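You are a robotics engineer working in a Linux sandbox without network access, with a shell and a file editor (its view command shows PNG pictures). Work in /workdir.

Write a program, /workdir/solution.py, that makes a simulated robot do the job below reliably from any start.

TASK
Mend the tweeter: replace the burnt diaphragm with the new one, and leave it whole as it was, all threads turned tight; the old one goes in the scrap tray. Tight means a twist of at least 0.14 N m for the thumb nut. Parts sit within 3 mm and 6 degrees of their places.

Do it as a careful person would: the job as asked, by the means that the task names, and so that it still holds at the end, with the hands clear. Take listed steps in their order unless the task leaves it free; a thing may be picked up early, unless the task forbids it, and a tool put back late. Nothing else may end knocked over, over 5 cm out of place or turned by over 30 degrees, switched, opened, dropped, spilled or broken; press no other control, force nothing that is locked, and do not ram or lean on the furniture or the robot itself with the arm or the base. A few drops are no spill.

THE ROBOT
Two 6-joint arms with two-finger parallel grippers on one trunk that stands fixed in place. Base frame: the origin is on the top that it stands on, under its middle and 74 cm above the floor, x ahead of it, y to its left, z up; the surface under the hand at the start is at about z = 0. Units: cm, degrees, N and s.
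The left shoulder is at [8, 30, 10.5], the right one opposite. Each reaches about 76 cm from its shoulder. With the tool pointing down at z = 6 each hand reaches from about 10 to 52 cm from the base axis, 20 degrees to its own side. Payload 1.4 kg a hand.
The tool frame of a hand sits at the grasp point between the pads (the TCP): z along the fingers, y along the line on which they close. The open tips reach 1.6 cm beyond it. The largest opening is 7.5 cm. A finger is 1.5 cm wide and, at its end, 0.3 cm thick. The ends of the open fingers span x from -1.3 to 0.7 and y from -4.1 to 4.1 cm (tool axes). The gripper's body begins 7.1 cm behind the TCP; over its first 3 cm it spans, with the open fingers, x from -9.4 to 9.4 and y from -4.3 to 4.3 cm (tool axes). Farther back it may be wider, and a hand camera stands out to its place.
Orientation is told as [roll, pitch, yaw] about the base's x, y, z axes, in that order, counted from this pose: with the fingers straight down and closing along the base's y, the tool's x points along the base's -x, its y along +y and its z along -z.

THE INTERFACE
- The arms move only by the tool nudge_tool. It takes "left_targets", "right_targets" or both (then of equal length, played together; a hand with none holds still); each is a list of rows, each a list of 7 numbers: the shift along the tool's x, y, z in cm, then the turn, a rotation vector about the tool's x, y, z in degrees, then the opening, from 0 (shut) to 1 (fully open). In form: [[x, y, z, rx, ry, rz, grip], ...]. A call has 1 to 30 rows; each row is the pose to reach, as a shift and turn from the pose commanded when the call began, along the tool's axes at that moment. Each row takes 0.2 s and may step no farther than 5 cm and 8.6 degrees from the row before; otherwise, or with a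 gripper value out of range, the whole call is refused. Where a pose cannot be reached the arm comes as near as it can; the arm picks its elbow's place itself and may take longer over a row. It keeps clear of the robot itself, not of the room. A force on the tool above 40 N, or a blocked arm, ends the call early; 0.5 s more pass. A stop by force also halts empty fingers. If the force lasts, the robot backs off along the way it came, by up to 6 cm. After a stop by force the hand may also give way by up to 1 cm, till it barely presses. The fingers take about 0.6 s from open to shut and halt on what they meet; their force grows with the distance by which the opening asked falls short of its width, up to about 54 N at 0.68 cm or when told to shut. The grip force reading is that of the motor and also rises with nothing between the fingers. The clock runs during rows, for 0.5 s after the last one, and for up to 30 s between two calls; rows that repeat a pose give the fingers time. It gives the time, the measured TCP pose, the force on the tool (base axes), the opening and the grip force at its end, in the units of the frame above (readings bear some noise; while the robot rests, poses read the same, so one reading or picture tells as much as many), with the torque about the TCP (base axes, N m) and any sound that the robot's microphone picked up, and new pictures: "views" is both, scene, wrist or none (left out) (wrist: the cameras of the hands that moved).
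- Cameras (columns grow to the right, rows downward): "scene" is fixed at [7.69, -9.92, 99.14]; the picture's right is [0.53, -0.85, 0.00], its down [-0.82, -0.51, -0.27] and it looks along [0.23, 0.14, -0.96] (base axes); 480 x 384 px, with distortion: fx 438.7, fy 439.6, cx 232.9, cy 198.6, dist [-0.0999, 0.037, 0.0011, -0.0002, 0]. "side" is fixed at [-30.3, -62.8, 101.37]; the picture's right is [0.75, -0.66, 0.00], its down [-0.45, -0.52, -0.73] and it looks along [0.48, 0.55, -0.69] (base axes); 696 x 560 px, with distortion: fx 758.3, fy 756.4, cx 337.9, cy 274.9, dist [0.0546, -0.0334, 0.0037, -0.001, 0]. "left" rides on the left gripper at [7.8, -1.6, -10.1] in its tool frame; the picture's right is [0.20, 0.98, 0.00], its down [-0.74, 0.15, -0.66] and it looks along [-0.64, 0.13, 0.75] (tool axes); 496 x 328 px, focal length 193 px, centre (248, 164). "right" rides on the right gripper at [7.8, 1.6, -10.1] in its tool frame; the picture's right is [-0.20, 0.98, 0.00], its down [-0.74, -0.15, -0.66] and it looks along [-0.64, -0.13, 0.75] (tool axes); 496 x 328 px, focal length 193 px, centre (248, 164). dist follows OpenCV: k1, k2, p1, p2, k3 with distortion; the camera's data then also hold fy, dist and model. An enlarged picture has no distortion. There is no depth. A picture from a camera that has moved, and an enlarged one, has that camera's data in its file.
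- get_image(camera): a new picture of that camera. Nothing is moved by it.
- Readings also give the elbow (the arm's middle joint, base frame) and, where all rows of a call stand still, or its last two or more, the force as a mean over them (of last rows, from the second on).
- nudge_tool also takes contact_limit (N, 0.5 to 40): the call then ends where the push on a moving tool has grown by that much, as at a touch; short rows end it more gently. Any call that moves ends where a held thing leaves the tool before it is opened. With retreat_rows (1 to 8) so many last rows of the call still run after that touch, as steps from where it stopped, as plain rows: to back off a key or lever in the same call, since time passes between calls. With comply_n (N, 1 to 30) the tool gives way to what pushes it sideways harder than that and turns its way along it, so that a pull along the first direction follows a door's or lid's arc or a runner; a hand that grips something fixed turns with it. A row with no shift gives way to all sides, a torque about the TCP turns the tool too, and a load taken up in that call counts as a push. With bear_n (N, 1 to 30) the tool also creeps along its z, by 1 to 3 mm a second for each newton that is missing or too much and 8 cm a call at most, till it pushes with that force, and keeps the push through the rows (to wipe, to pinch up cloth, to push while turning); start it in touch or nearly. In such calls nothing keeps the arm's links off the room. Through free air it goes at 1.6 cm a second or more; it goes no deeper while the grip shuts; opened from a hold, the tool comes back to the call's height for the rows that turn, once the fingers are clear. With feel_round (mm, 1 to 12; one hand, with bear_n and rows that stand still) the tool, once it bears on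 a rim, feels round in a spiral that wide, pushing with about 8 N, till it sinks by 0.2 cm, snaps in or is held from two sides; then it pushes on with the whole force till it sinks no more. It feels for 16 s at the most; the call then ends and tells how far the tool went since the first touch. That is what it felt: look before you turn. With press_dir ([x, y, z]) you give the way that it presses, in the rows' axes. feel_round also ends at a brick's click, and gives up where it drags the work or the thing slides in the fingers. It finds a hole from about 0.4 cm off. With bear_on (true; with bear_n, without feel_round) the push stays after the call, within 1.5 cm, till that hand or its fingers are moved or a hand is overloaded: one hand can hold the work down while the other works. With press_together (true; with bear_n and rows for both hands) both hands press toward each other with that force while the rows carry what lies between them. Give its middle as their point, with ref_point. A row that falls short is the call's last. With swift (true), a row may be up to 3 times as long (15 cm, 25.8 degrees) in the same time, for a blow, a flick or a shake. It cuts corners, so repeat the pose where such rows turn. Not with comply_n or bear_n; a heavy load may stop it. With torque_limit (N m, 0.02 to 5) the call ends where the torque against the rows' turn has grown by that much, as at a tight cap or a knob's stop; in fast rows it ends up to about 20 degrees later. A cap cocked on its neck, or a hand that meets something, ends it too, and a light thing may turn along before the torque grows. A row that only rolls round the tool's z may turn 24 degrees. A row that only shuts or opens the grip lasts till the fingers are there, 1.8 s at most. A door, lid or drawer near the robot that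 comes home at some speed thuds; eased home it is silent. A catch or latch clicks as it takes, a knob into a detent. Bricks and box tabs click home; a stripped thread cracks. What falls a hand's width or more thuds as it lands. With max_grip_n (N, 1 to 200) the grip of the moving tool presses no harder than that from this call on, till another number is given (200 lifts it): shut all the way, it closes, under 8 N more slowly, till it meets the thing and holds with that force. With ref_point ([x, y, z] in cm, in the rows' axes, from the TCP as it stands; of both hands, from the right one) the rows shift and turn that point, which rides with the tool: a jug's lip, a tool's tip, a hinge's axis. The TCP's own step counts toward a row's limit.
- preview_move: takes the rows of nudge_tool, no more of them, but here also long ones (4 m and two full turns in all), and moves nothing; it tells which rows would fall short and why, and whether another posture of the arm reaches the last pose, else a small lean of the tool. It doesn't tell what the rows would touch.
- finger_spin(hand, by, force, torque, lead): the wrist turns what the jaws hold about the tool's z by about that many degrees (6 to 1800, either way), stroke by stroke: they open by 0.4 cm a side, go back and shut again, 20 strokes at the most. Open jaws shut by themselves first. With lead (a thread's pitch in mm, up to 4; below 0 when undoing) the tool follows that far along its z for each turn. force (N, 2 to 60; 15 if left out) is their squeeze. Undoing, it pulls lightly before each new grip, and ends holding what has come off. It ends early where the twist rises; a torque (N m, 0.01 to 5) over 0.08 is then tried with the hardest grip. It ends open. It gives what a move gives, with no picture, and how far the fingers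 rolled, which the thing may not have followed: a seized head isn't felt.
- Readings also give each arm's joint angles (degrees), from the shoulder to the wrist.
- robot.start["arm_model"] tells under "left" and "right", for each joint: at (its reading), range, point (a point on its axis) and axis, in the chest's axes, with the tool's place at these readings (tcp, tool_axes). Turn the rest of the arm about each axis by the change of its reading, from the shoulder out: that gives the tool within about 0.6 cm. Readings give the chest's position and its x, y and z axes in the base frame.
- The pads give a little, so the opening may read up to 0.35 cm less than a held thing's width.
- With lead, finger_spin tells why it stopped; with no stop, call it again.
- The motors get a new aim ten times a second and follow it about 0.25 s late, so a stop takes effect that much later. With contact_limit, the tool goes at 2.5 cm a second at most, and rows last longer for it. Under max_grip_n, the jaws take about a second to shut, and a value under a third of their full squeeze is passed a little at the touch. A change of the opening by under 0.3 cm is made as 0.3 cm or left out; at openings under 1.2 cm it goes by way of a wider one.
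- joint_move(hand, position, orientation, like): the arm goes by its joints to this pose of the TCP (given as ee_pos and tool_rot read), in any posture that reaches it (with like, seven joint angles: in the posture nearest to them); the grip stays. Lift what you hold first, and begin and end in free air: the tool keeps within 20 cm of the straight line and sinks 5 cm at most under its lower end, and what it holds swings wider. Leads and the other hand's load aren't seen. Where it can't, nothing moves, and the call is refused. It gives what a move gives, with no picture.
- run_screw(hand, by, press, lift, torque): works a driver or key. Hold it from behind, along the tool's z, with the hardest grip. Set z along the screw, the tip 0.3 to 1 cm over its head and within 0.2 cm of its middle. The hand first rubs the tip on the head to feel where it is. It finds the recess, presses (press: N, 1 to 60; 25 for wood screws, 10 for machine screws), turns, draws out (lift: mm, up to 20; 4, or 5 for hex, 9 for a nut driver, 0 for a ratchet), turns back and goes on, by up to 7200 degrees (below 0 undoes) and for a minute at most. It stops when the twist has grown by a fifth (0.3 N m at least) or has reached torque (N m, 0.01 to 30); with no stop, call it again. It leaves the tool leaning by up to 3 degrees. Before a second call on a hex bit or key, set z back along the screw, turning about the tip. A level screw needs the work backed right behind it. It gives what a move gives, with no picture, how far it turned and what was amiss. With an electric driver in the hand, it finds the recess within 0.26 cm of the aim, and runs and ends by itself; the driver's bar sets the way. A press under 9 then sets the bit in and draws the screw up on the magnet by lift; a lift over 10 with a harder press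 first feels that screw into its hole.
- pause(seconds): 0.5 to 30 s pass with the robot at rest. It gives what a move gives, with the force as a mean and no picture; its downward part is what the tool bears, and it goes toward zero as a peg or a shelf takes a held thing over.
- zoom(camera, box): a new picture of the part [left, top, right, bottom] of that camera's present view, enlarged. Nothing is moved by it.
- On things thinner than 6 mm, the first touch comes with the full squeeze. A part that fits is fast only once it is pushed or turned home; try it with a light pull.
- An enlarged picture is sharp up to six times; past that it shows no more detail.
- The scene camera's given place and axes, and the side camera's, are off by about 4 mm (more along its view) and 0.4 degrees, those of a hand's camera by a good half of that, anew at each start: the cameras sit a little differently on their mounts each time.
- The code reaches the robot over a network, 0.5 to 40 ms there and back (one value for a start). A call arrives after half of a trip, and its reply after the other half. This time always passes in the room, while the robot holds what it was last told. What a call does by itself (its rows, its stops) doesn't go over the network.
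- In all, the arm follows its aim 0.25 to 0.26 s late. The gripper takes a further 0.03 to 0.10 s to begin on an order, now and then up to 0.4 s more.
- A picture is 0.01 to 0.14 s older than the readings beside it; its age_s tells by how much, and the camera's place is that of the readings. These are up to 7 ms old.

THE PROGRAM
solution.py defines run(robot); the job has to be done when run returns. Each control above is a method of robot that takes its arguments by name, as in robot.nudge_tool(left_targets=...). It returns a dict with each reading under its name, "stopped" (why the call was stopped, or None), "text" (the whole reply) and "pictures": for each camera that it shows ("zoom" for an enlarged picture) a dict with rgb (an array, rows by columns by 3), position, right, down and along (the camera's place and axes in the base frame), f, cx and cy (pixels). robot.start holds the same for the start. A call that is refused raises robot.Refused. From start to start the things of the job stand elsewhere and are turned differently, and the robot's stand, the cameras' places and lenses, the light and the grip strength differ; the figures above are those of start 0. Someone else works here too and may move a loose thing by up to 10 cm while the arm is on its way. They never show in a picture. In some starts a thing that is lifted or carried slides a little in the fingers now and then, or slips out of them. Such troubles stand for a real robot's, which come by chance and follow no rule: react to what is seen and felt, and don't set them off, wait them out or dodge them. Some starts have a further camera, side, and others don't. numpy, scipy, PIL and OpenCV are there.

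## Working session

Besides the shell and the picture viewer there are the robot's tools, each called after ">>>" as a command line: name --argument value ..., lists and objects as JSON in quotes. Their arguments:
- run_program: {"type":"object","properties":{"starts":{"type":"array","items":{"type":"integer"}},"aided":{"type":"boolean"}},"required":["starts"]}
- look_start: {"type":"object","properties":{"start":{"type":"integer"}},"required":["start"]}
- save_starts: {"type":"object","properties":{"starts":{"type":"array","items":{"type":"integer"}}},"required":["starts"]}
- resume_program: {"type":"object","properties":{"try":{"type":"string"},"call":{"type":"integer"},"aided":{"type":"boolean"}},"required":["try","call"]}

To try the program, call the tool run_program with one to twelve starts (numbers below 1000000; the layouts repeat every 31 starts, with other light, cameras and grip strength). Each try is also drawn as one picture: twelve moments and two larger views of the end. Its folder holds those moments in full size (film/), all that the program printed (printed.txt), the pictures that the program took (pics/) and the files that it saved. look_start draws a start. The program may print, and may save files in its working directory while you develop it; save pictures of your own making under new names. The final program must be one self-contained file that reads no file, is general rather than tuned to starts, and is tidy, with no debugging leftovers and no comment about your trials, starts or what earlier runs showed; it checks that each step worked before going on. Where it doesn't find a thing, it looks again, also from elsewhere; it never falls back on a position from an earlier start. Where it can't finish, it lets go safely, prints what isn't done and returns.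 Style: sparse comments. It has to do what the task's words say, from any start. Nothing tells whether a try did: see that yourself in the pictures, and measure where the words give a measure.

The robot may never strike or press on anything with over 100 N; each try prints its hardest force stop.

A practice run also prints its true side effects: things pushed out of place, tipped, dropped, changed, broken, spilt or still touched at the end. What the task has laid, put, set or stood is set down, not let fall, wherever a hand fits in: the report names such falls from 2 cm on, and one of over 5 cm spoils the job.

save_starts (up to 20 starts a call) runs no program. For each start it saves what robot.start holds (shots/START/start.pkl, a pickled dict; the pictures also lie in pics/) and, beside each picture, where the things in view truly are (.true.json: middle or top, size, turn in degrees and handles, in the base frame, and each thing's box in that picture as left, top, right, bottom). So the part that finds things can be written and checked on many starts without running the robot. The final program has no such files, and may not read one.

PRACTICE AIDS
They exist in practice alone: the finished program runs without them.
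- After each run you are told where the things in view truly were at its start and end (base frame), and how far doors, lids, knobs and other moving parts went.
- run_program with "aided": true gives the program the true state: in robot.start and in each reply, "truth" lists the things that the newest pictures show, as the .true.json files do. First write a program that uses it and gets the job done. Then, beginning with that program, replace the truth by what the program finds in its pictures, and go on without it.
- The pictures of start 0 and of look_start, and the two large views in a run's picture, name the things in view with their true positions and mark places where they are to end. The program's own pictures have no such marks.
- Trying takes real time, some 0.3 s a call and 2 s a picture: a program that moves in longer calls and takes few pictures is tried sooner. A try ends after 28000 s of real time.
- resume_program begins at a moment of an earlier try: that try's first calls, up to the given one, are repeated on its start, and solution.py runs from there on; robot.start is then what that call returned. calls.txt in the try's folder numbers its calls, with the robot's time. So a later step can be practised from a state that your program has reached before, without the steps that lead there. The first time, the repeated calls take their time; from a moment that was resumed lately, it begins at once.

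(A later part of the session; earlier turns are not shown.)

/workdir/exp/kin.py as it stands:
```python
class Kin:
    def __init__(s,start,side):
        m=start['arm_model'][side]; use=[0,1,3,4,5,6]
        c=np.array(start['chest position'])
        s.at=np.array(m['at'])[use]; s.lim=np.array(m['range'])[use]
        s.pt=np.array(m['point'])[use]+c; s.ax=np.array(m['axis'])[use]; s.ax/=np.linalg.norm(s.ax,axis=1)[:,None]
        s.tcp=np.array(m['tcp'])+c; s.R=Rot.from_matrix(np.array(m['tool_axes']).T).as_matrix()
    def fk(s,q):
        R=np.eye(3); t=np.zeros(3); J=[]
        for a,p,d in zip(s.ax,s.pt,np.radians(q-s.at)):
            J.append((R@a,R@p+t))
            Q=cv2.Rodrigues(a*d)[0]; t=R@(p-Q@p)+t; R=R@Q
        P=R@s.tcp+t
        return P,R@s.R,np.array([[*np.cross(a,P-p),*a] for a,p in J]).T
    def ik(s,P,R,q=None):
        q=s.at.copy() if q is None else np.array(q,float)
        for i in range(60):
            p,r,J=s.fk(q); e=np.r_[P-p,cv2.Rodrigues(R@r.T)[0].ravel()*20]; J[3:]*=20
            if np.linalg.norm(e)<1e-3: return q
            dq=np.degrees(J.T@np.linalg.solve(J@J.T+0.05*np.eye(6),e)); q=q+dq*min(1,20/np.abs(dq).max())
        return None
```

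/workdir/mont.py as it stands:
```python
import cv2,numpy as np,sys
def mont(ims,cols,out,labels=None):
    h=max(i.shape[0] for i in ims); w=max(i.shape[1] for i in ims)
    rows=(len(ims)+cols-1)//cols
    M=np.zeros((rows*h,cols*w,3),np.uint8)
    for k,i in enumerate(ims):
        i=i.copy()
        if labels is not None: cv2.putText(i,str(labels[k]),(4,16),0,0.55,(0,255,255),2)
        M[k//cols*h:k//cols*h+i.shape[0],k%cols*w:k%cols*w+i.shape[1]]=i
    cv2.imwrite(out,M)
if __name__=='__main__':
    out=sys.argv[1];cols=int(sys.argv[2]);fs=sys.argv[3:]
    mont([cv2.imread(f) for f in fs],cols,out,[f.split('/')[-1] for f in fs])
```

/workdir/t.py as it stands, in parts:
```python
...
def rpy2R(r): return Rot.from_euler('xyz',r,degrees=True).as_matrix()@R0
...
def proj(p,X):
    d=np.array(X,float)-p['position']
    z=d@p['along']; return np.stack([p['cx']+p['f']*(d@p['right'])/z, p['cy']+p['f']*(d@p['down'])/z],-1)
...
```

View /workdir/v/a.png

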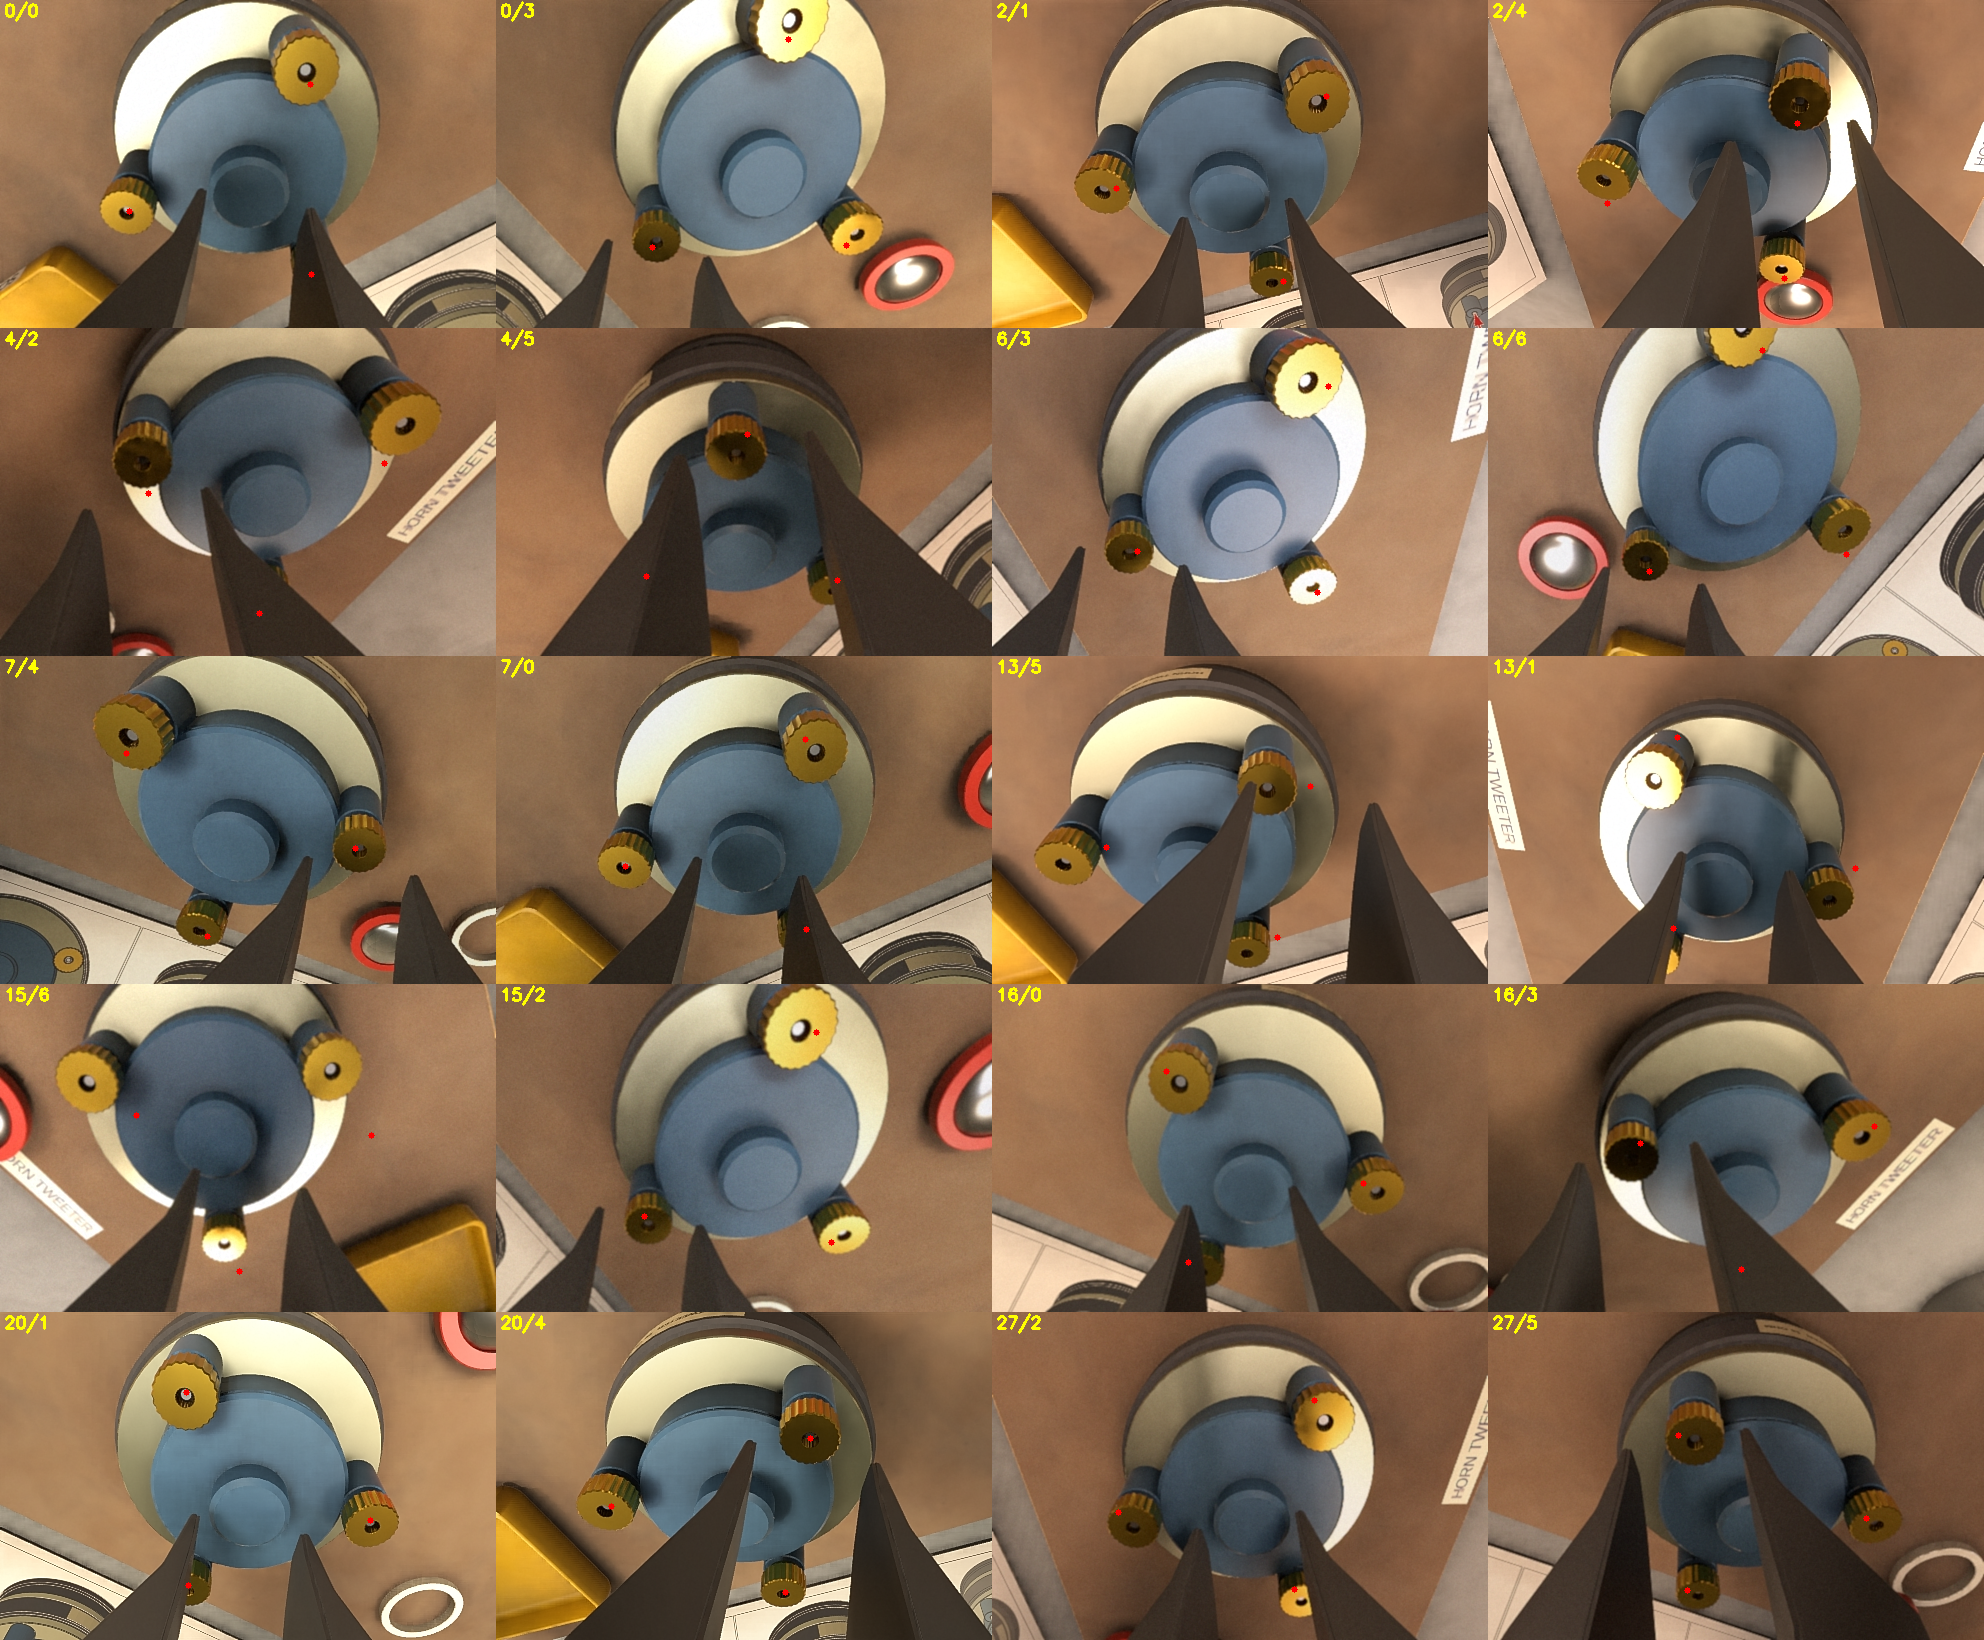

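```bash
cd /workdir; mkdir -p src; cat > exp/vis0.py <<'E'
BLUE,BRASS,RED,PLATE,DARK,STEEL=range(6)
STUDS=np.array([[4.6*np.cos(a),4.6*np.sin(a)] for a in np.radians([0,120,240])])
def cyl(x,y,r,z0,z1,mat,c=0):
    return [[x,y,r,z0,z1,mat]] if not c else [[x,y,r,z0+c,z1-c,mat],[x,y,r-c,z0,z1,mat]]
G=dict(R=3.85,zt=9.1,kr=1.5,br=.85,nr=.88,pr=5.6,fr=5.9,fz=6.0,nz=9.3)
def model(G):
    m=cyl(0,0,G['R'],6.6,G['zt'],BLUE,.1)+cyl(0,0,G['kr'],9,10.3,BLUE,.1)+cyl(0,0,G['pr'],5.9,6.7,PLATE)+cyl(0,0,G['fr'],4,G['fz'],DARK,.1)
    for x,y in STUDS:
        m+=cyl(x,y,G['br'],6.6,8.9,BLUE,.05)+cyl(x,y,G['nr'],G['nz'],10.3,BRASS,.05)+cyl(x,y,.6,8.9,9.4,BRASS)
    return np.array(m)
def cast(parts,o,d):
    ox=o[0]-parts[:,0]; oy=o[1]-parts[:,1]
    a=(d[:,0]**2+d[:,1]**2)[:,None]+1e-12; b=d[:,:1]*ox+d[:,1:2]*oy
    disc=b*b-a*(ox*ox+oy*oy-parts[:,2]**2); rt=np.sqrt(np.maximum(disc,0))
    dz=np.where(np.abs(d[:,2:])<1e-9,1e-9,d[:,2:])
    za=(parts[:,3]-o[2])/dz; zb=(parts[:,4]-o[2])/dz
    t0=np.maximum((-b-rt)/a,np.minimum(za,zb)); t1=np.minimum((-b+rt)/a,np.maximum(za,zb))
    t=np.where((disc>0)&(t0<t1)&(t0>0),t0,np.inf); k=t.argmin(1); t=t.min(1)
    return t,np.where(np.isfinite(t),parts[k,5],-1).astype(int)
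class View:
    def __init__(s,p):
        s.f=p['f']; s.c=np.array([p['cx'],p['cy']]); s.rgb=p['rgb']; s.h,s.w=s.rgb.shape[:2]
        s.R=Rot.from_matrix(np.array([p['right'],p['down'],p['along']]).T).as_matrix(); s.t=np.array(p['position'],float)
        s.im=cv2.GaussianBlur(s.rgb.astype(np.float32),(0,0),.9); s.hidden=np.zeros((s.h,s.w),np.uint8)
    def px(s,X): return X[...,:2]/X[...,2:]*s.f+s.c-OFF
    def ray(s,uv): return np.c_[(uv+OFF-s.c)/s.f,np.ones(len(uv))]
OFF=0.5
def feats(im):
    r,g,b=im[...,0],im[...,1],im[...,2]
    return {BLUE:(b-r)/(b+r+20),BRASS:(g-b)/(g+b+20),RED:(r-g)/(r+g+20)}
def outline(v,parts,R,t,step=5):
    o=-R.T@t; P=[];T=[];M=[]
    for x,y,r,z0,z1,m in parts:
        dist=np.linalg.norm(o-[x,y,z1]); k=v.f/dist
        n=max(8,int(6.28*r*k/step)); a=np.arange(n)*6.2832/n; c,s_=np.cos(a),np.sin(a)
        for z in (z0,z1):
            P.append(np.c_[x+r*c,y+r*s_,np.full(n,z)]); T.append(np.c_[-s_,c,0*c]); M.append(np.full(n,m))
        h=np.hypot(o[0]-x,o[1]-y)
        if h>r*1.05:
            n=int((z1-z0)*k*h/dist/step)
            for sg in (-1,1):
                a=np.arctan2(o[1]-y,o[0]-x)+sg*np.arccos(r/h)
                P.append(np.c_[np.full(n,x+r*np.cos(a)),np.full(n,y+r*np.sin(a)),z0+(np.arange(n)+.5)/max(n,1)*(z1-z0)]); T.append(np.tile([0,0,1.],(n,1))); M.append(np.full(n,m))
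    P=np.vstack(P);T=np.vstack(T);M=np.concatenate(M).astype(int)
    X=P@R.T+t; uv=v.px(X); ok=(X[:,2]>1)&(uv>3).all(1)&(uv<[v.w-4,v.h-4]).all(1)
    ok[ok]=v.hidden[uv[ok,1].astype(int),uv[ok,0].astype(int)]==0
    P,T,M,X,uv=P[ok],T[ok],M[ok],X[ok],uv[ok]
    tn=v.px(X+.01*T@R.T)-uv; tn/=np.linalg.norm(tn,axis=1,keepdims=True)+1e-12; N=np.c_[tn[:,1],-tn[:,0]]
    (ta,ma),(tb,mb),(_,ma2),(_,mb2)=[cast(parts,o,v.ray(uv+d*N)@R) for d in (.3,-.3,2.5,-2.5)]
    flip=(ma==M)&(mb!=M); N[flip]*=-1
    tin=np.where(flip,ta,tb); out=np.where(flip,mb,ma); inn=np.where(flip,ma,mb); tout=np.where(flip,tb,ta)
    ok=(inn==M)&(out!=M)&(np.abs(tin-X[:,2])<.25)&(ma==ma2)&(mb==mb2)&(tout>X[:,2]-.05)
    return P[ok],uv[ok],N[ok],M[ok],out[ok]
def seek(v,uv,N,M,out,L):
    s=np.arange(-L-3,L+4,dtype=np.float32); T=np.c_[-N[:,1],N[:,0]]
    prof=0
    for k in (-1.5,0,1.5):
        q=(uv[:,None]+s[None,:,None]*N[:,None]+k*T[:,None]).astype(np.float32)
        prof=prof+cv2.remap(v.im,q[...,0],q[...,1],cv2.INTER_LINEAR,borderMode=cv2.BORDER_REPLICATE)/3
    hid=cv2.remap(v.hidden,q[...,0],q[...,1],cv2.INTER_NEAREST)[:,3:-3]>0
    a=(prof[:,:-6]+prof[:,1:-5])/2; b=(prof[:,5:-1]+prof[:,6:])/2
    fa,fb=feats(a),feats(b)
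    sc=np.linalg.norm(np.log(a+20)-np.log(b+20),axis=2)*.2
    for m in (RED,BRASS,BLUE):
        sc=np.where((M==m)[:,None],fa[m]-fb[m],np.where((out==m)[:,None],fb[m]-fa[m],sc))
    sc=np.minimum(sc,.25)+.05*sc
    sc[hid]=0
    k=(sc*(1-.3*(s[3:-3]/L)**2)).argmax(1); i=np.arange(len(uv)); best=sc[i,k]
    u=a[i,k]-b[i,k]; u/=np.linalg.norm(u,axis=1,keepdims=True)+1e-6
    g=np.maximum(((prof[:,:-1]-prof[:,1:])*u[:,None]).sum(2),0)
    idx=k[:,None]+np.arange(6); w=g[i[:,None],idx]**2+1e-9
    d=(w*(s[idx]+.5)).sum(1)/w.sum(1)
    return d,best>.05
def fit(v,parts,R,t,ranges=(20,12,7,4,3),centre=(0,0,8),sig=(.1,2.),dbg=None):
    c=np.array(centre,float); R0_,t0=R.copy(),R@c+t
    for L in ranges:
        P,uv,N,M,out=outline(v,parts,R,t)
        if L>5: k=(M<=RED)|((out>=0)&(out<=RED)); P,uv,N,M,out=P[k],uv[k],N[k],M[k],out[k]
        d,ok=seek(v,uv,N,M,out,L); goal=uv+d[:,None]*N
        for it in range(4):
            X=P@R.T+t; r=((goal-v.px(X))*N).sum(1)
            g=np.c_[N,-(N*X[:,:2]).sum(1)/X[:,2]]*v.f/X[:,2:]; m=R@c+t
            J=np.c_[np.cross(X-m,g),g]; sg=max(.6,L/4*.7**it)
            w=ok/(1+(r/sg)**2)**2/sg**2
            pr=np.repeat(1/np.array(sig)**2,3)*20
            e=np.r_[cv2.Rodrigues(R0_@R.T)[0].ravel(),t0-m]
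            H=J.T@(w[:,None]*J)+np.diag(pr)
            dx=np.linalg.solve(H,J.T@(w*r)+pr*e)
            R=cv2.Rodrigues(dx[:3])[0]@R; t=m+dx[3:]-R@c
    good=ok&(np.abs(r)<1.5)
    if dbg is not None: dbg.update(uv=v.px(P@R.T+t),goal=goal,good=good,r=r,M=M,out=out,P=P,N=N,ok=ok)
    return R,t,good.mean()
def coarse(v,parts,R,t,mat,reach):
    k=4; ys,xs=np.mgrid[k/2:v.h:k,k/2:v.w:k]; n=int(reach/k)
    Y,X=np.mgrid[-n:ys.shape[0]+n,-n:ys.shape[1]+n]
    _,m=cast(parts,-R.T@t,v.ray(np.c_[X.ravel(),Y.ravel()]*k+k/2)@R)
    tm=(m==mat).reshape(X.shape).astype(np.float32)
    f=np.clip(feats(v.im)[mat]*12+.3,-1,1)*(v.hidden==0)
    f=cv2.resize(f.astype(np.float32),ys.shape[::-1],interpolation=cv2.INTER_AREA)
    sc=cv2.matchTemplate(tm,f,cv2.TM_CCORR); j,i=np.unravel_index(sc.argmax(),sc.shape)
    z=(R@[0,0,8]+t)[2]
    return t+np.array([n-i,n-j,0])*k*z/v.f
FINGER=[[(.55,0,1.6),(.55,.3,1.6),(-.8,0,1.6),(-.8,.3,1.6),(1,0,-1),(1,.8,-1),(-3.2,0,-1),(-3.2,.8,-1)],
        [(1,0,-1),(1,.8,-1),(-3.2,0,-1),(-3.2,.8,-1),(1.65,0,-5.6),(1.65,2.6,-5.6),(-7.5,0,-5.6),(-7.5,2.6,-5.6)]]
def hide(v,Rt,pt,gap,pad=.15):
    for s in (-1,1):
        for F in FINGER:
            X=(np.array(F)+[0,gap/2,0])*[1,s,1]@Rt.T+pt
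            cv2.fillConvexPoly(v.hidden,cv2.convexHull(np.int32(v.px(X))),1)
    n=int(pad*v.f/13)*2+1; v.hidden=cv2.dilate(v.hidden,cv2.getStructuringElement(cv2.MORPH_ELLIPSE,(n,n)))
def draw(v,dbg):
    im=v.rgb[:,:,::-1].copy(); im[(cv2.morphologyEx(v.hidden,cv2.MORPH_GRADIENT,np.ones((2,2)))>0)]=(255,0,255)
    for p,g in zip(dbg['uv'],dbg['good']): cv2.circle(im,tuple(np.int32(p*16)),16,(0,255,0) if g else (0,0,255),-1,cv2.LINE_AA,4)
    return im
E
cat exp/base.py exp/kin.py exp/vis0.py - > t.py <<'E'
from mont import mont
ims=[];lab=[];OUT={}
parts=model(G);t0=time.time()
for n,s in enumerate([0,2,4,6,7,13,15,16,20,27]):
    D=pickle.load(open(f'runs/008_start{s}/d.pkl','rb'));c=D['c']*[1,1,0];OUT[s]=[]
    for j,w in enumerate(D['views']):
        v=View(w['z']); o=w['o'];sd=w['side']; Rt=rpy2R(o[sd+'_tool_rot']);pt=np.array(o[sd+'_ee_pos'])
        Rct,pct=v.R.T@Rt,v.R.T@(pt-v.t)
        hide(v,Rct,pct,o[sd+'_finger_gap'],.35)
        R,t=v.R.T,v.R.T@(c-v.t)
        t=coarse(v,parts,R,t,BLUE,100); dbg={}
        R,t,q=fit(v,parts,R,t,(24,16,12,7,4,3),dbg=dbg)
        Rtrue=R.T@Rct; ptrue=R.T@(pct-t)+c
        OUT[s].append((o,sd,Rtrue,ptrue,R,t,v,Rct,pct))
        if s in (0,13,15): print(s,j,'%.2f'%q,ptrue-pt,Rot.from_matrix(Rtrue@Rt.T).as_rotvec(degrees=True),o[sd+'_joint angles'])
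        if j==n%7: ims.append(draw(v,dbg));lab.append(f'{s}/{j} {q:.2f}')
print(time.time()-t0)
mont(ims[:9],3,'v/a.png',lab); pickle.dump(OUT,open('v/fits.pkl','wb'))
E
python3 t.py
```

```text
0 0 0.60 [ 0.12 -0.17 -0.04] [ 0.67 -1.53 -1.07] [47.3, 34.4, 0.0, 58.3, 87.6, 90.0, -0.2]
0 1 0.62 [ 0.23 -0.04 -0.12] [ 0.59 -0.7  -0.98] [52.9, 28.9, 0.0, 66.5, 84.7, 89.9, -54.7]
0 2 0.55 [ 0.09 -0.13  0.09] [ 1.83 -0.53 -0.83] [42.1, 28.8, 0.0, 66.7, 84.5, 90.2, 54.6]
0 3 0.56 [ 0.45  0.03 -0.01] [ 2.04  1.34 -0.8 ] [36.5, 32.1, 0.0, 61.8, 86.1, 89.9, 84.1]
0 4 0.70 [ 0.06  0.1  -0.04] [ 0.95 -1.98 -0.76] [39.6, 17.6, 0.0, 82.6, 79.6, 90.1, 53.7]
0 5 0.66 [ 0.27 -0.01 -0.16] [ 0.45 -0.1  -0.97] [45.9, 22.3, 0.0, 76.1, 81.5, 90.1, -0.1]
0 6 0.59 [0.28 0.   0.08] [-0.32 -0.91 -0.65] [60.4, 27.3, 0.0, 69.0, 83.6, 89.9, -83.7]
0 7 0.61 [ 0.04 -0.16 -0.16] [ 1.15 -0.75 -0.82] [54.2, 23.4, 0.0, 74.6, 81.7, 90.0, -83.2]
13 0 0.34 [ 0.68  1.37 -0.59] [ 0.32  0.51 -2.29] [34.8, 17.5, 0.0, 82.8, 79.9, 90.1, -0.2]
13 1 0.25 [ 0.84  1.44 -0.51] [0.5  0.28 1.38] [41.5, 13.0, 0.0, 88.6, 78.5, 90.1, -53.4]
13 2 0.56 [-0.11  1.11 -0.  ] [ 2.83  1.01 -1.3 ] [28.2, 12.9, 0.0, 88.6, 78.5, 89.9, 53.2]
13 3 0.44 [-0.06  0.96 -0.02] [ 2.62  1.64 -0.55] [23.3, 17.0, 0.0, 83.4, 79.8, 90.4, 82.9]
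13 4 0.36 [-0.87  1.57 -0.22] [-1.92 -0.53 -2.06] [23.0, 4.1, 0.0, 98.9, 77.1, 90.0, 52.3]
13 5 0.65 [ 0.5   1.31 -0.12] [ 3.34  2.01 -2.05] [30.7, 8.2, 0.0, 94.2, 77.7, 90.2, 0.0]
13 6 0.14 [ 1.78  1.96 -0.99] [-0.14  0.26  0.45] [47.8, 16.9, 0.0, 83.6, 79.5, 89.9, -35.3]
13 7 0.41 [ 1.06  1.55 -0.2 ] [ 2.    0.25 -0.1 ] [51.1, 9.9, 0.0, 92.2, 77.9, 89.9, -82.1]
13 8 0.53 [ 0.85  1.69 -0.16] [ 1.43  1.72 -0.43] [43.1, 8.3, 0.0, 94.1, 77.6, 90.2, -81.4]
15 0 0.46 [ 0.91 -1.55  0.78] [ 1.57 -0.46  0.36] [42.1, 29.7, 0.0, 65.3, 84.9, 90.1, -54.4]
15 1 0.40 [ 0.52 -0.56  0.2 ] [ 1.17  1.24 -2.38] [31.2, 29.9, 0.0, 65.1, 85.0, 90.0, 54.3]
15 2 0.50 [ 0.02 -0.3   0.15] [ 2.51 -1.01 -2.26] [26.7, 34.5, 0.0, 57.9, 87.6, 89.8, 84.1]
15 3 0.43 [ 0.04 -0.35  0.39] [ 0.57 -0.52 -3.06] [27.4, 19.3, 0.0, 80.4, 80.4, 90.0, 53.7]
15 4 0.38 [ 0.38 -0.56  0.89] [-0.19 -0.26 -1.8 ] [33.7, 24.5, 0.0, 73.0, 82.7, 90.1, 0.1]
15 5 0.52 [ 0.68 -2.16  0.73] [ 0.79 -2.72 -1.06] [50.2, 26.3, 0.0, 70.4, 83.3, 90.1, -83.4]
15 6 0.38 [ 0.72 -1.49  0.93] [-1.17 -0.5  -0.95] [43.3, 24.3, 0.0, 73.4, 82.4, 90.0, -83.4]
5.754502534866333
```

View /workdir/v/a.png

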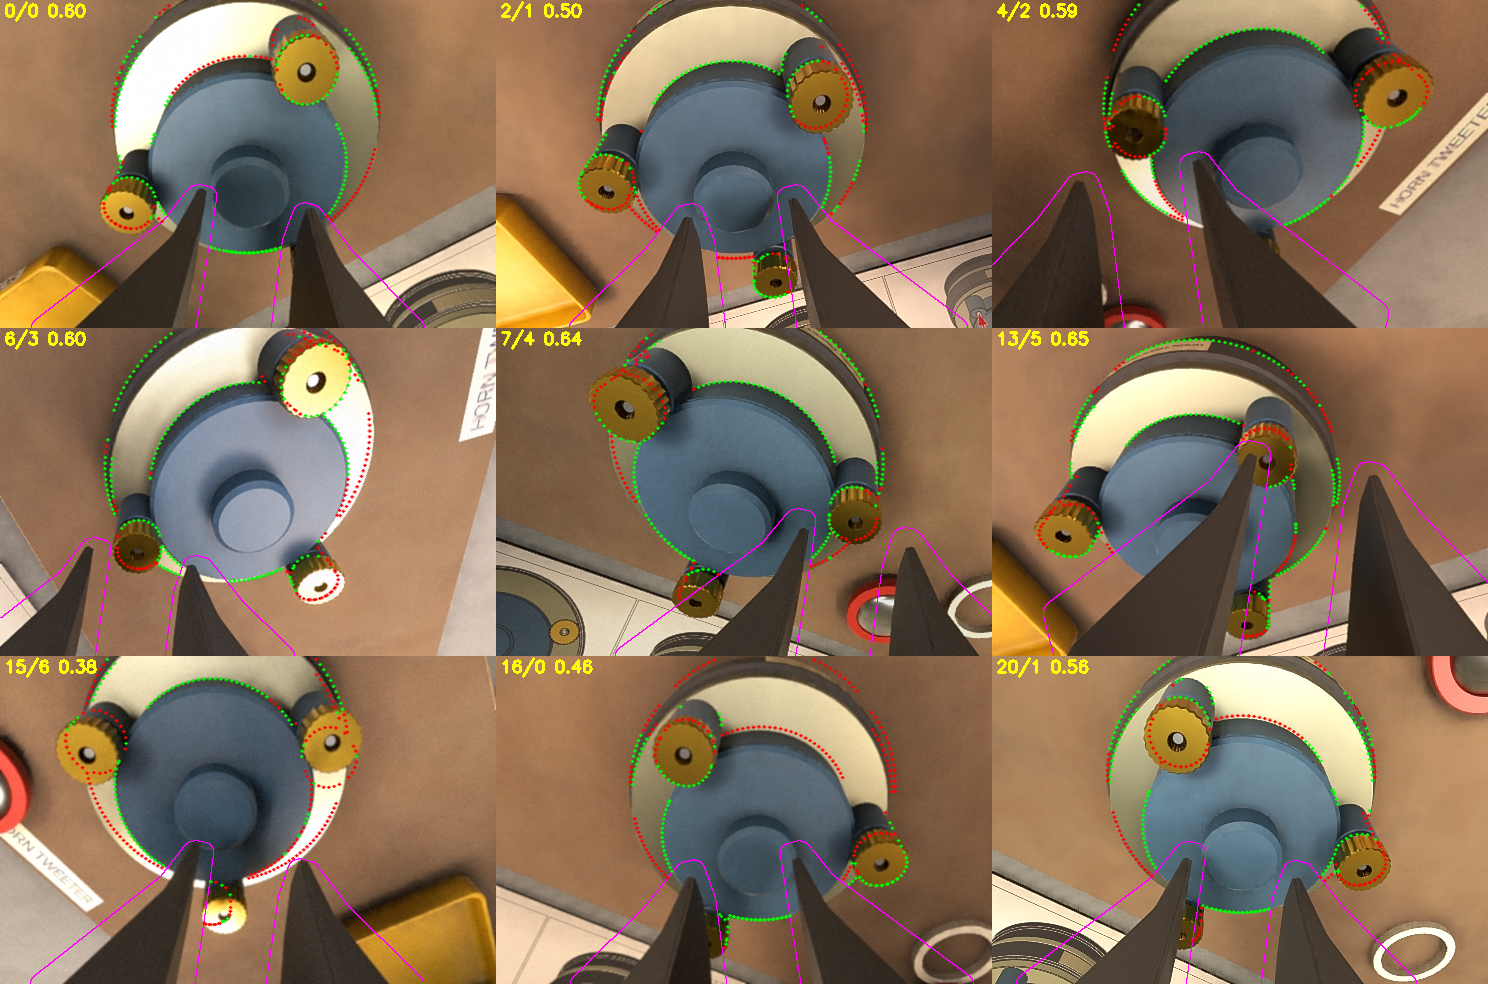

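```bash
cd /workdir; python3 - <<'E'
s=open('exp/vis0.py').read()
s=s.replace("(np.abs(tin-X[:,2])<.25)","(np.abs(tin-X[:,2])<.8)")
s=s.replace("sg=max(.6,L/4*.7**it)\n            w=ok/(1+(r/sg)**2)**2/sg**2","sg=max(.7,L/3*.8**it)\n            w=ok/(1+(r/sg)**2)/sg**2")
s=s.replace("**2,3)*20","**2,3)*3")
s=s.replace("G=dict(R=3.85,zt=9.1,kr=1.5,br=.85,nr=.88,pr=5.6,fr=5.9,fz=6.0,nz=9.3)","G=dict(R=3.8,zt=9.0,kr=1.5,br=.85,nr=.88,pr=5.6,fr=5.9,fz=6.0,nz=9.3,nt=10.3,fb=4.0,zb=6.7)")
s=s.replace("cyl(0,0,G['pr'],5.9,6.7,PLATE)+cyl(0,0,G['fr'],4,G['fz'],DARK,.1)","cyl(0,0,G['pr'],5.9,G['zb'],PLATE)+cyl(0,0,G['fr'],G['fb'],G['fz'],DARK,.1)").replace("G['nz'],10.3,BRASS","G['nz'],G['nt'],BRASS")
open('exp/vis0.py','w').write(s)
E
cat exp/base.py exp/kin.py exp/vis0.py - > t.py <<'E'
from mont import mont
from scipy.optimize import minimize
V=[]
for n,s in enumerate([0,2,4,6,7,13,15,16,20,27]):
    D=pickle.load(open(f'runs/008_start{s}/d.pkl','rb'));c=D['c']*[1,1,0]
    for j,w in enumerate(D['views']):
        v=View(w['z']); o=w['o'];sd=w['side']; Rt=rpy2R(o[sd+'_tool_rot']);pt=np.array(o[sd+'_ee_pos'])
        Rct,pct=v.R.T@Rt,v.R.T@(pt-v.t)
        hide(v,Rct,pct,o[sd+'_finger_gap'],.35)
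        R,t=v.R.T,v.R.T@(c-v.t); parts=model(G)
        t=coarse(v,parts,R,t,BLUE,100)
        R,t,q=fit(v,parts,R,t,(30,24,20,16,12,9,7,4,3))
        V.append([s,j,v,R,t,q])
print(np.array([x[5] for x in V]))
def score(G,sub):
    parts=model(G); tot=[]
    for x in sub:
        d={}; R,t,q=fit(x[2],parts,x[3],x[4],(5,4,3),dbg=d); tot.append(np.mean(d['ok']/(1+d['r']**2)))
    return np.mean(tot)
sub=V[::4]
for rep in range(2):
  for k in ['R','zt','pr','fr','fz','fb','br','nr','nz']:
    xs=G[k]+np.array([-2,-1,0,1,2])*(.05 if k in('R','pr','fr','br','nr') else .1)/(1+rep)
    sc=[score({**G,k:x},sub) for x in xs]; G[k]=round(float(xs[np.argmax(sc)]),3); print(k,G[k],np.array(sc)*100)
    for x in sub: x[3],x[4],x[5]=fit(x[2],model(G),x[3],x[4],(7,4,3))
print(G)
ims=[];lab=[]
for x in V[::9]:
    d={}; R,t,q=fit(x[2],model(G),x[3],x[4],(12,7,4,3),dbg=d); ims.append(draw(x[2],d)); lab.append(f'{x[0]}/{x[1]} {q:.2f}')
mont(ims[:9],3,'v/a.png',lab)
E
time python3 t.py
```

```text
[0.6  0.67 0.71 0.64 0.76 0.83 0.7  0.65 0.69 0.61 0.67 0.69 0.58 0.81 0.74 0.7  0.67 0.77 0.74 0.67 0.6  0.47 0.72 0.69 0.71 0.68 0.66 0.68 0.59 0.71 0.83 0.67 0.67 0.69 0.7  0.68 0.72 0.68 0.71
 0.67 0.66 0.69 0.67 0.7  0.64 0.72 0.71 0.76 0.72 0.39 0.69 0.74 0.7  0.63 0.8  0.7  0.67 0.67 0.69 0.68 0.72 0.69 0.64 0.81 0.7  0.66 0.72 0.68 0.65 0.55 0.72 0.63 0.7  0.65 0.75 0.75 0.66 0.67
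 0.62 0.82 0.69]
R 3.85 [45.22 50.83 56.64 56.81 49.16]
zt 8.9 [57.73 59.3  57.04 53.76 50.87]
pr 5.6 [52.76 56.95 59.42 53.7  50.14]
fr 5.9 [54.53 55.77 59.46 58.65 53.74]
fz 6.0 [54.93 54.85 59.55 59.38 58.9 ]
fb 3.9 [59.76 59.77 59.52 58.91 58.34]
br 0.9 [58.8  59.35 59.79 59.85 59.83]
nr 0.98 [54.51 56.37 59.88 65.16 73.27]
nz 9.3 [69.38 70.13 73.17 71.11 67.87]
R 3.825 [69.55 73.65 73.16 67.81 62.3 ]
zt 8.95 [69.58 71.9  73.65 73.65 71.94]
pr 5.575 [73.03 75.01 73.65 70.45 67.65]
fr 5.9 [72.43 74.46 75.07 73.4  70.6 ]
fz 6.0 [69.15 72.36 75.06 74.7  74.5 ]
fb 3.85 [74.85 75.04 75.04 74.97 74.82]
br 0.925 [73.24 73.93 75.04 75.67 75.  ]
nr 0.98 [67.13 73.61 75.68 70.15 64.24]
nz 9.35 [71.73 73.66 75.69 75.94 74.61]
{'R': 3.825, 'zt': 8.95, 'kr': 1.5, 'br': 0.925, 'nr': 0.98, 'pr': 5.575, 'fr': 5.9, 'fz': 6.0, 'nz': 9.35, 'nt': 10.3, 'fb': 3.85, 'zb': 6.7}
real	1m15.696s
user	1m13.721s
sys	0m0.883s
```

View /workdir/v/a.png

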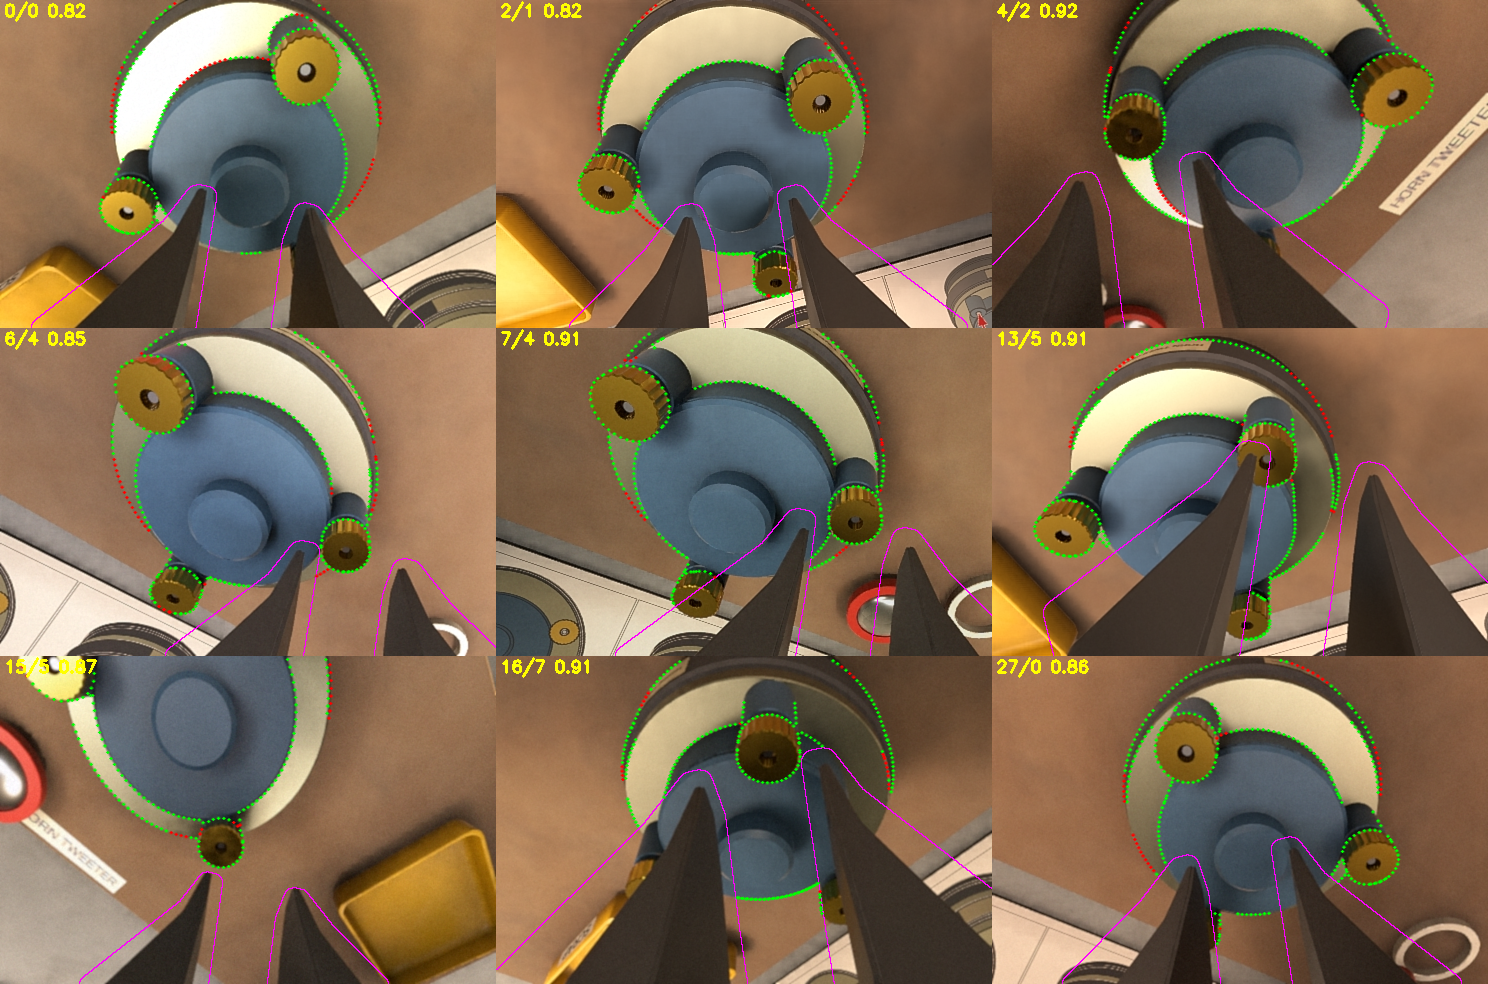

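```bash
cd /workdir; sed -i "s/^G=dict.*/G={'R': 3.825, 'zt': 8.95, 'kr': 1.5, 'br': 0.925, 'nr': 0.98, 'pr': 5.575, 'fr': 5.9, 'fz': 6.0, 'nz': 9.35, 'nt': 10.3, 'fb': 3.85, 'zb': 6.7}/; s/G\['br'\],6.6,/G['br'],6.65,/" exp/vis0.py
cat exp/base.py exp/kin.py exp/vis0.py - > t.py <<'E'
from mont import mont
def apex(q):
    im=cv2.GaussianBlur(q['rgb'].astype(np.float32),(0,0),1).max(2)
    h,w=im.shape
    dark=np.percentile(im[-60:],15); 
    n,lab,st,_=cv2.connectedComponentsWithStats((im<dark*1.5+8).astype(np.uint8))
    k=1+np.argmax([(lab[-30:]==i).sum() for i in range(1,n)])
    ys,xs=np.nonzero(lab==k); y0=ys.min(); x0=int(xs[ys<y0+4].mean())
    win=im[max(y0-20,0):y0+30,x0-30:x0+31]
    lo=np.percentile(win,8); hi=np.median(im[max(y0-14,0):max(y0-6,1),x0-10:x0+11])
    a=np.clip((hi-im)/(hi-lo),0,1)
    y=y0+6-.5-a[y0-6:y0+6,x0-2:x0+3].mean(1).sum()
    r=int(round(y+.2*q['f']/14)); row=a[r-3:r+4,x0-28:x0+29].mean(0); row=np.clip((row-.25)*2,0,1)
    return x0-28+(row*np.arange(57)).sum()/row.sum(),y,lo,hi
ims=[];A={}
for s in [0,2,4,6,7,13,15,16,20,27]:
    D=pickle.load(open(f'runs/008_start{s}/d.pkl','rb'))
    for w in D['tips']:
        v=View(w['q']); o=w['o'];sd=w['side']; Rt=rpy2R(o[sd+'_tool_rot']);pt=np.array(o[sd+'_ee_pos'])
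        try: x,y,lo,hi=apex(w['q'])
        except Exception as e: print(s,'fail'); continue
        d=Rt.T@v.R@v.ray(np.array([[x,y]]))[0]; c=Rt.T@(v.t-pt)
        X=c+d*(1.6-c[2])/d[2]; X[1]=X[1]-w['s']*w['gap']/2
        A.setdefault((sd,w['s'],w['gap']>5),[]).append(X[:2])
        im=w['q']['rgb'][:,:,::-1].copy(); cv2.circle(im,(int(x),int(y)),3,(0,0,255),-1); ims.append(cv2.resize(im,None,fx=.4,fy=.4))
    print(s,c,Rot.from_matrix(Rt.T@v.R).as_rotvec(degrees=True))
for k,x in A.items(): x=np.array(x); print(k,np.median(x,0),x[:,0],x[:,1])
mont(ims,8,'v/a.png')
E
python3 t.py
```

```text
0 [  7.77   1.6  -10.11] [-29.57 -36.13  96.82]
2 [  7.74   1.6  -10.08] [-29.5  -36.27  96.74]
4 [  7.76   1.55 -10.09] [-29.46 -36.19  96.9 ]
6 [  7.9    1.56 -10.11] [-29.49 -36.21  96.98]
7 [  7.79   1.51 -10.12] [-29.46 -36.29  96.79]
13 [  7.75   1.54 -10.12] [-29.52 -36.35  96.78]
15 fail
15 [  7.71   1.6  -10.13] [-29.53 -36.22  96.9 ]
16 fail
16 [  7.74   1.73 -10.12] [-29.42 -36.38  96.85]
20 fail
20 [  7.85   1.55 -10.1 ] [-29.53 -36.32  96.89]
27 [  7.93   1.55 -10.11] [-29.47 -36.2   96.77]
('left', -1, True) [ 1.29 -0.2 ] [0.81 2.11 0.47 1.77 1.98 1.78 0.28 0.26] [-0.13  0.06  0.04 -1.29 -0.28 -1.24 -0.32  0.12]
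('left', 1, True) [0.5  0.29] [0.81 0.33 0.44 0.57 0.33 0.61 1.03 0.89 0.23 0.25] [0.3  0.36 0.18 0.02 0.41 0.26 0.28 0.07 0.33 0.29]
('left', -1, False) [ 0.48 -0.18] [2.   0.34 0.44 0.54 0.31 0.53 1.   0.92 0.27 0.27] [-0.47 -0.16 -0.02 -0.26  0.03 -0.2  -0.06 -0.27 -0.22  0.1 ]
('left', 1, False) [0.48 0.27] [0.82 0.34 0.42 0.54 0.3  1.8  0.99 0.93 0.24 0.25] [0.27 0.28 0.25 0.05 0.4  1.19 0.26 0.05 0.23 0.36]
('right', -1, True) [ 0.46 -0.33] [0.53 0.45 0.58 0.76 0.44 0.21 0.51 0.36 0.25 0.48] [-0.06 -0.29 -0.41 -0.42 -0.34 -0.54 -0.39 -0.14 -0.33  0.02]
('right', 1, True) [0.92 1.06] [0.5  0.46 0.58 1.66 0.47 1.67 0.49 1.49 1.26 1.54] [0.23 0.24 0.35 1.92 0.39 1.73 0.25 2.53 2.24 2.5 ]
('right', -1, False) [ 0.48 -0.26] [0.53 0.48 0.56 0.76 0.44 0.17 0.48 0.36 0.24 0.5 ] [-0.09 -0.24 -0.28 -0.32 -0.21 -0.52 -0.29 -0.09 -0.27  0.  ]
('right', 1, False) [0.74 0.23] [0.52 0.49 1.63 0.74 0.45 0.18 1.5  1.88 1.97] [ 0.23  0.15  0.18  0.13  0.28 -0.11  2.79  1.16  0.98]
```

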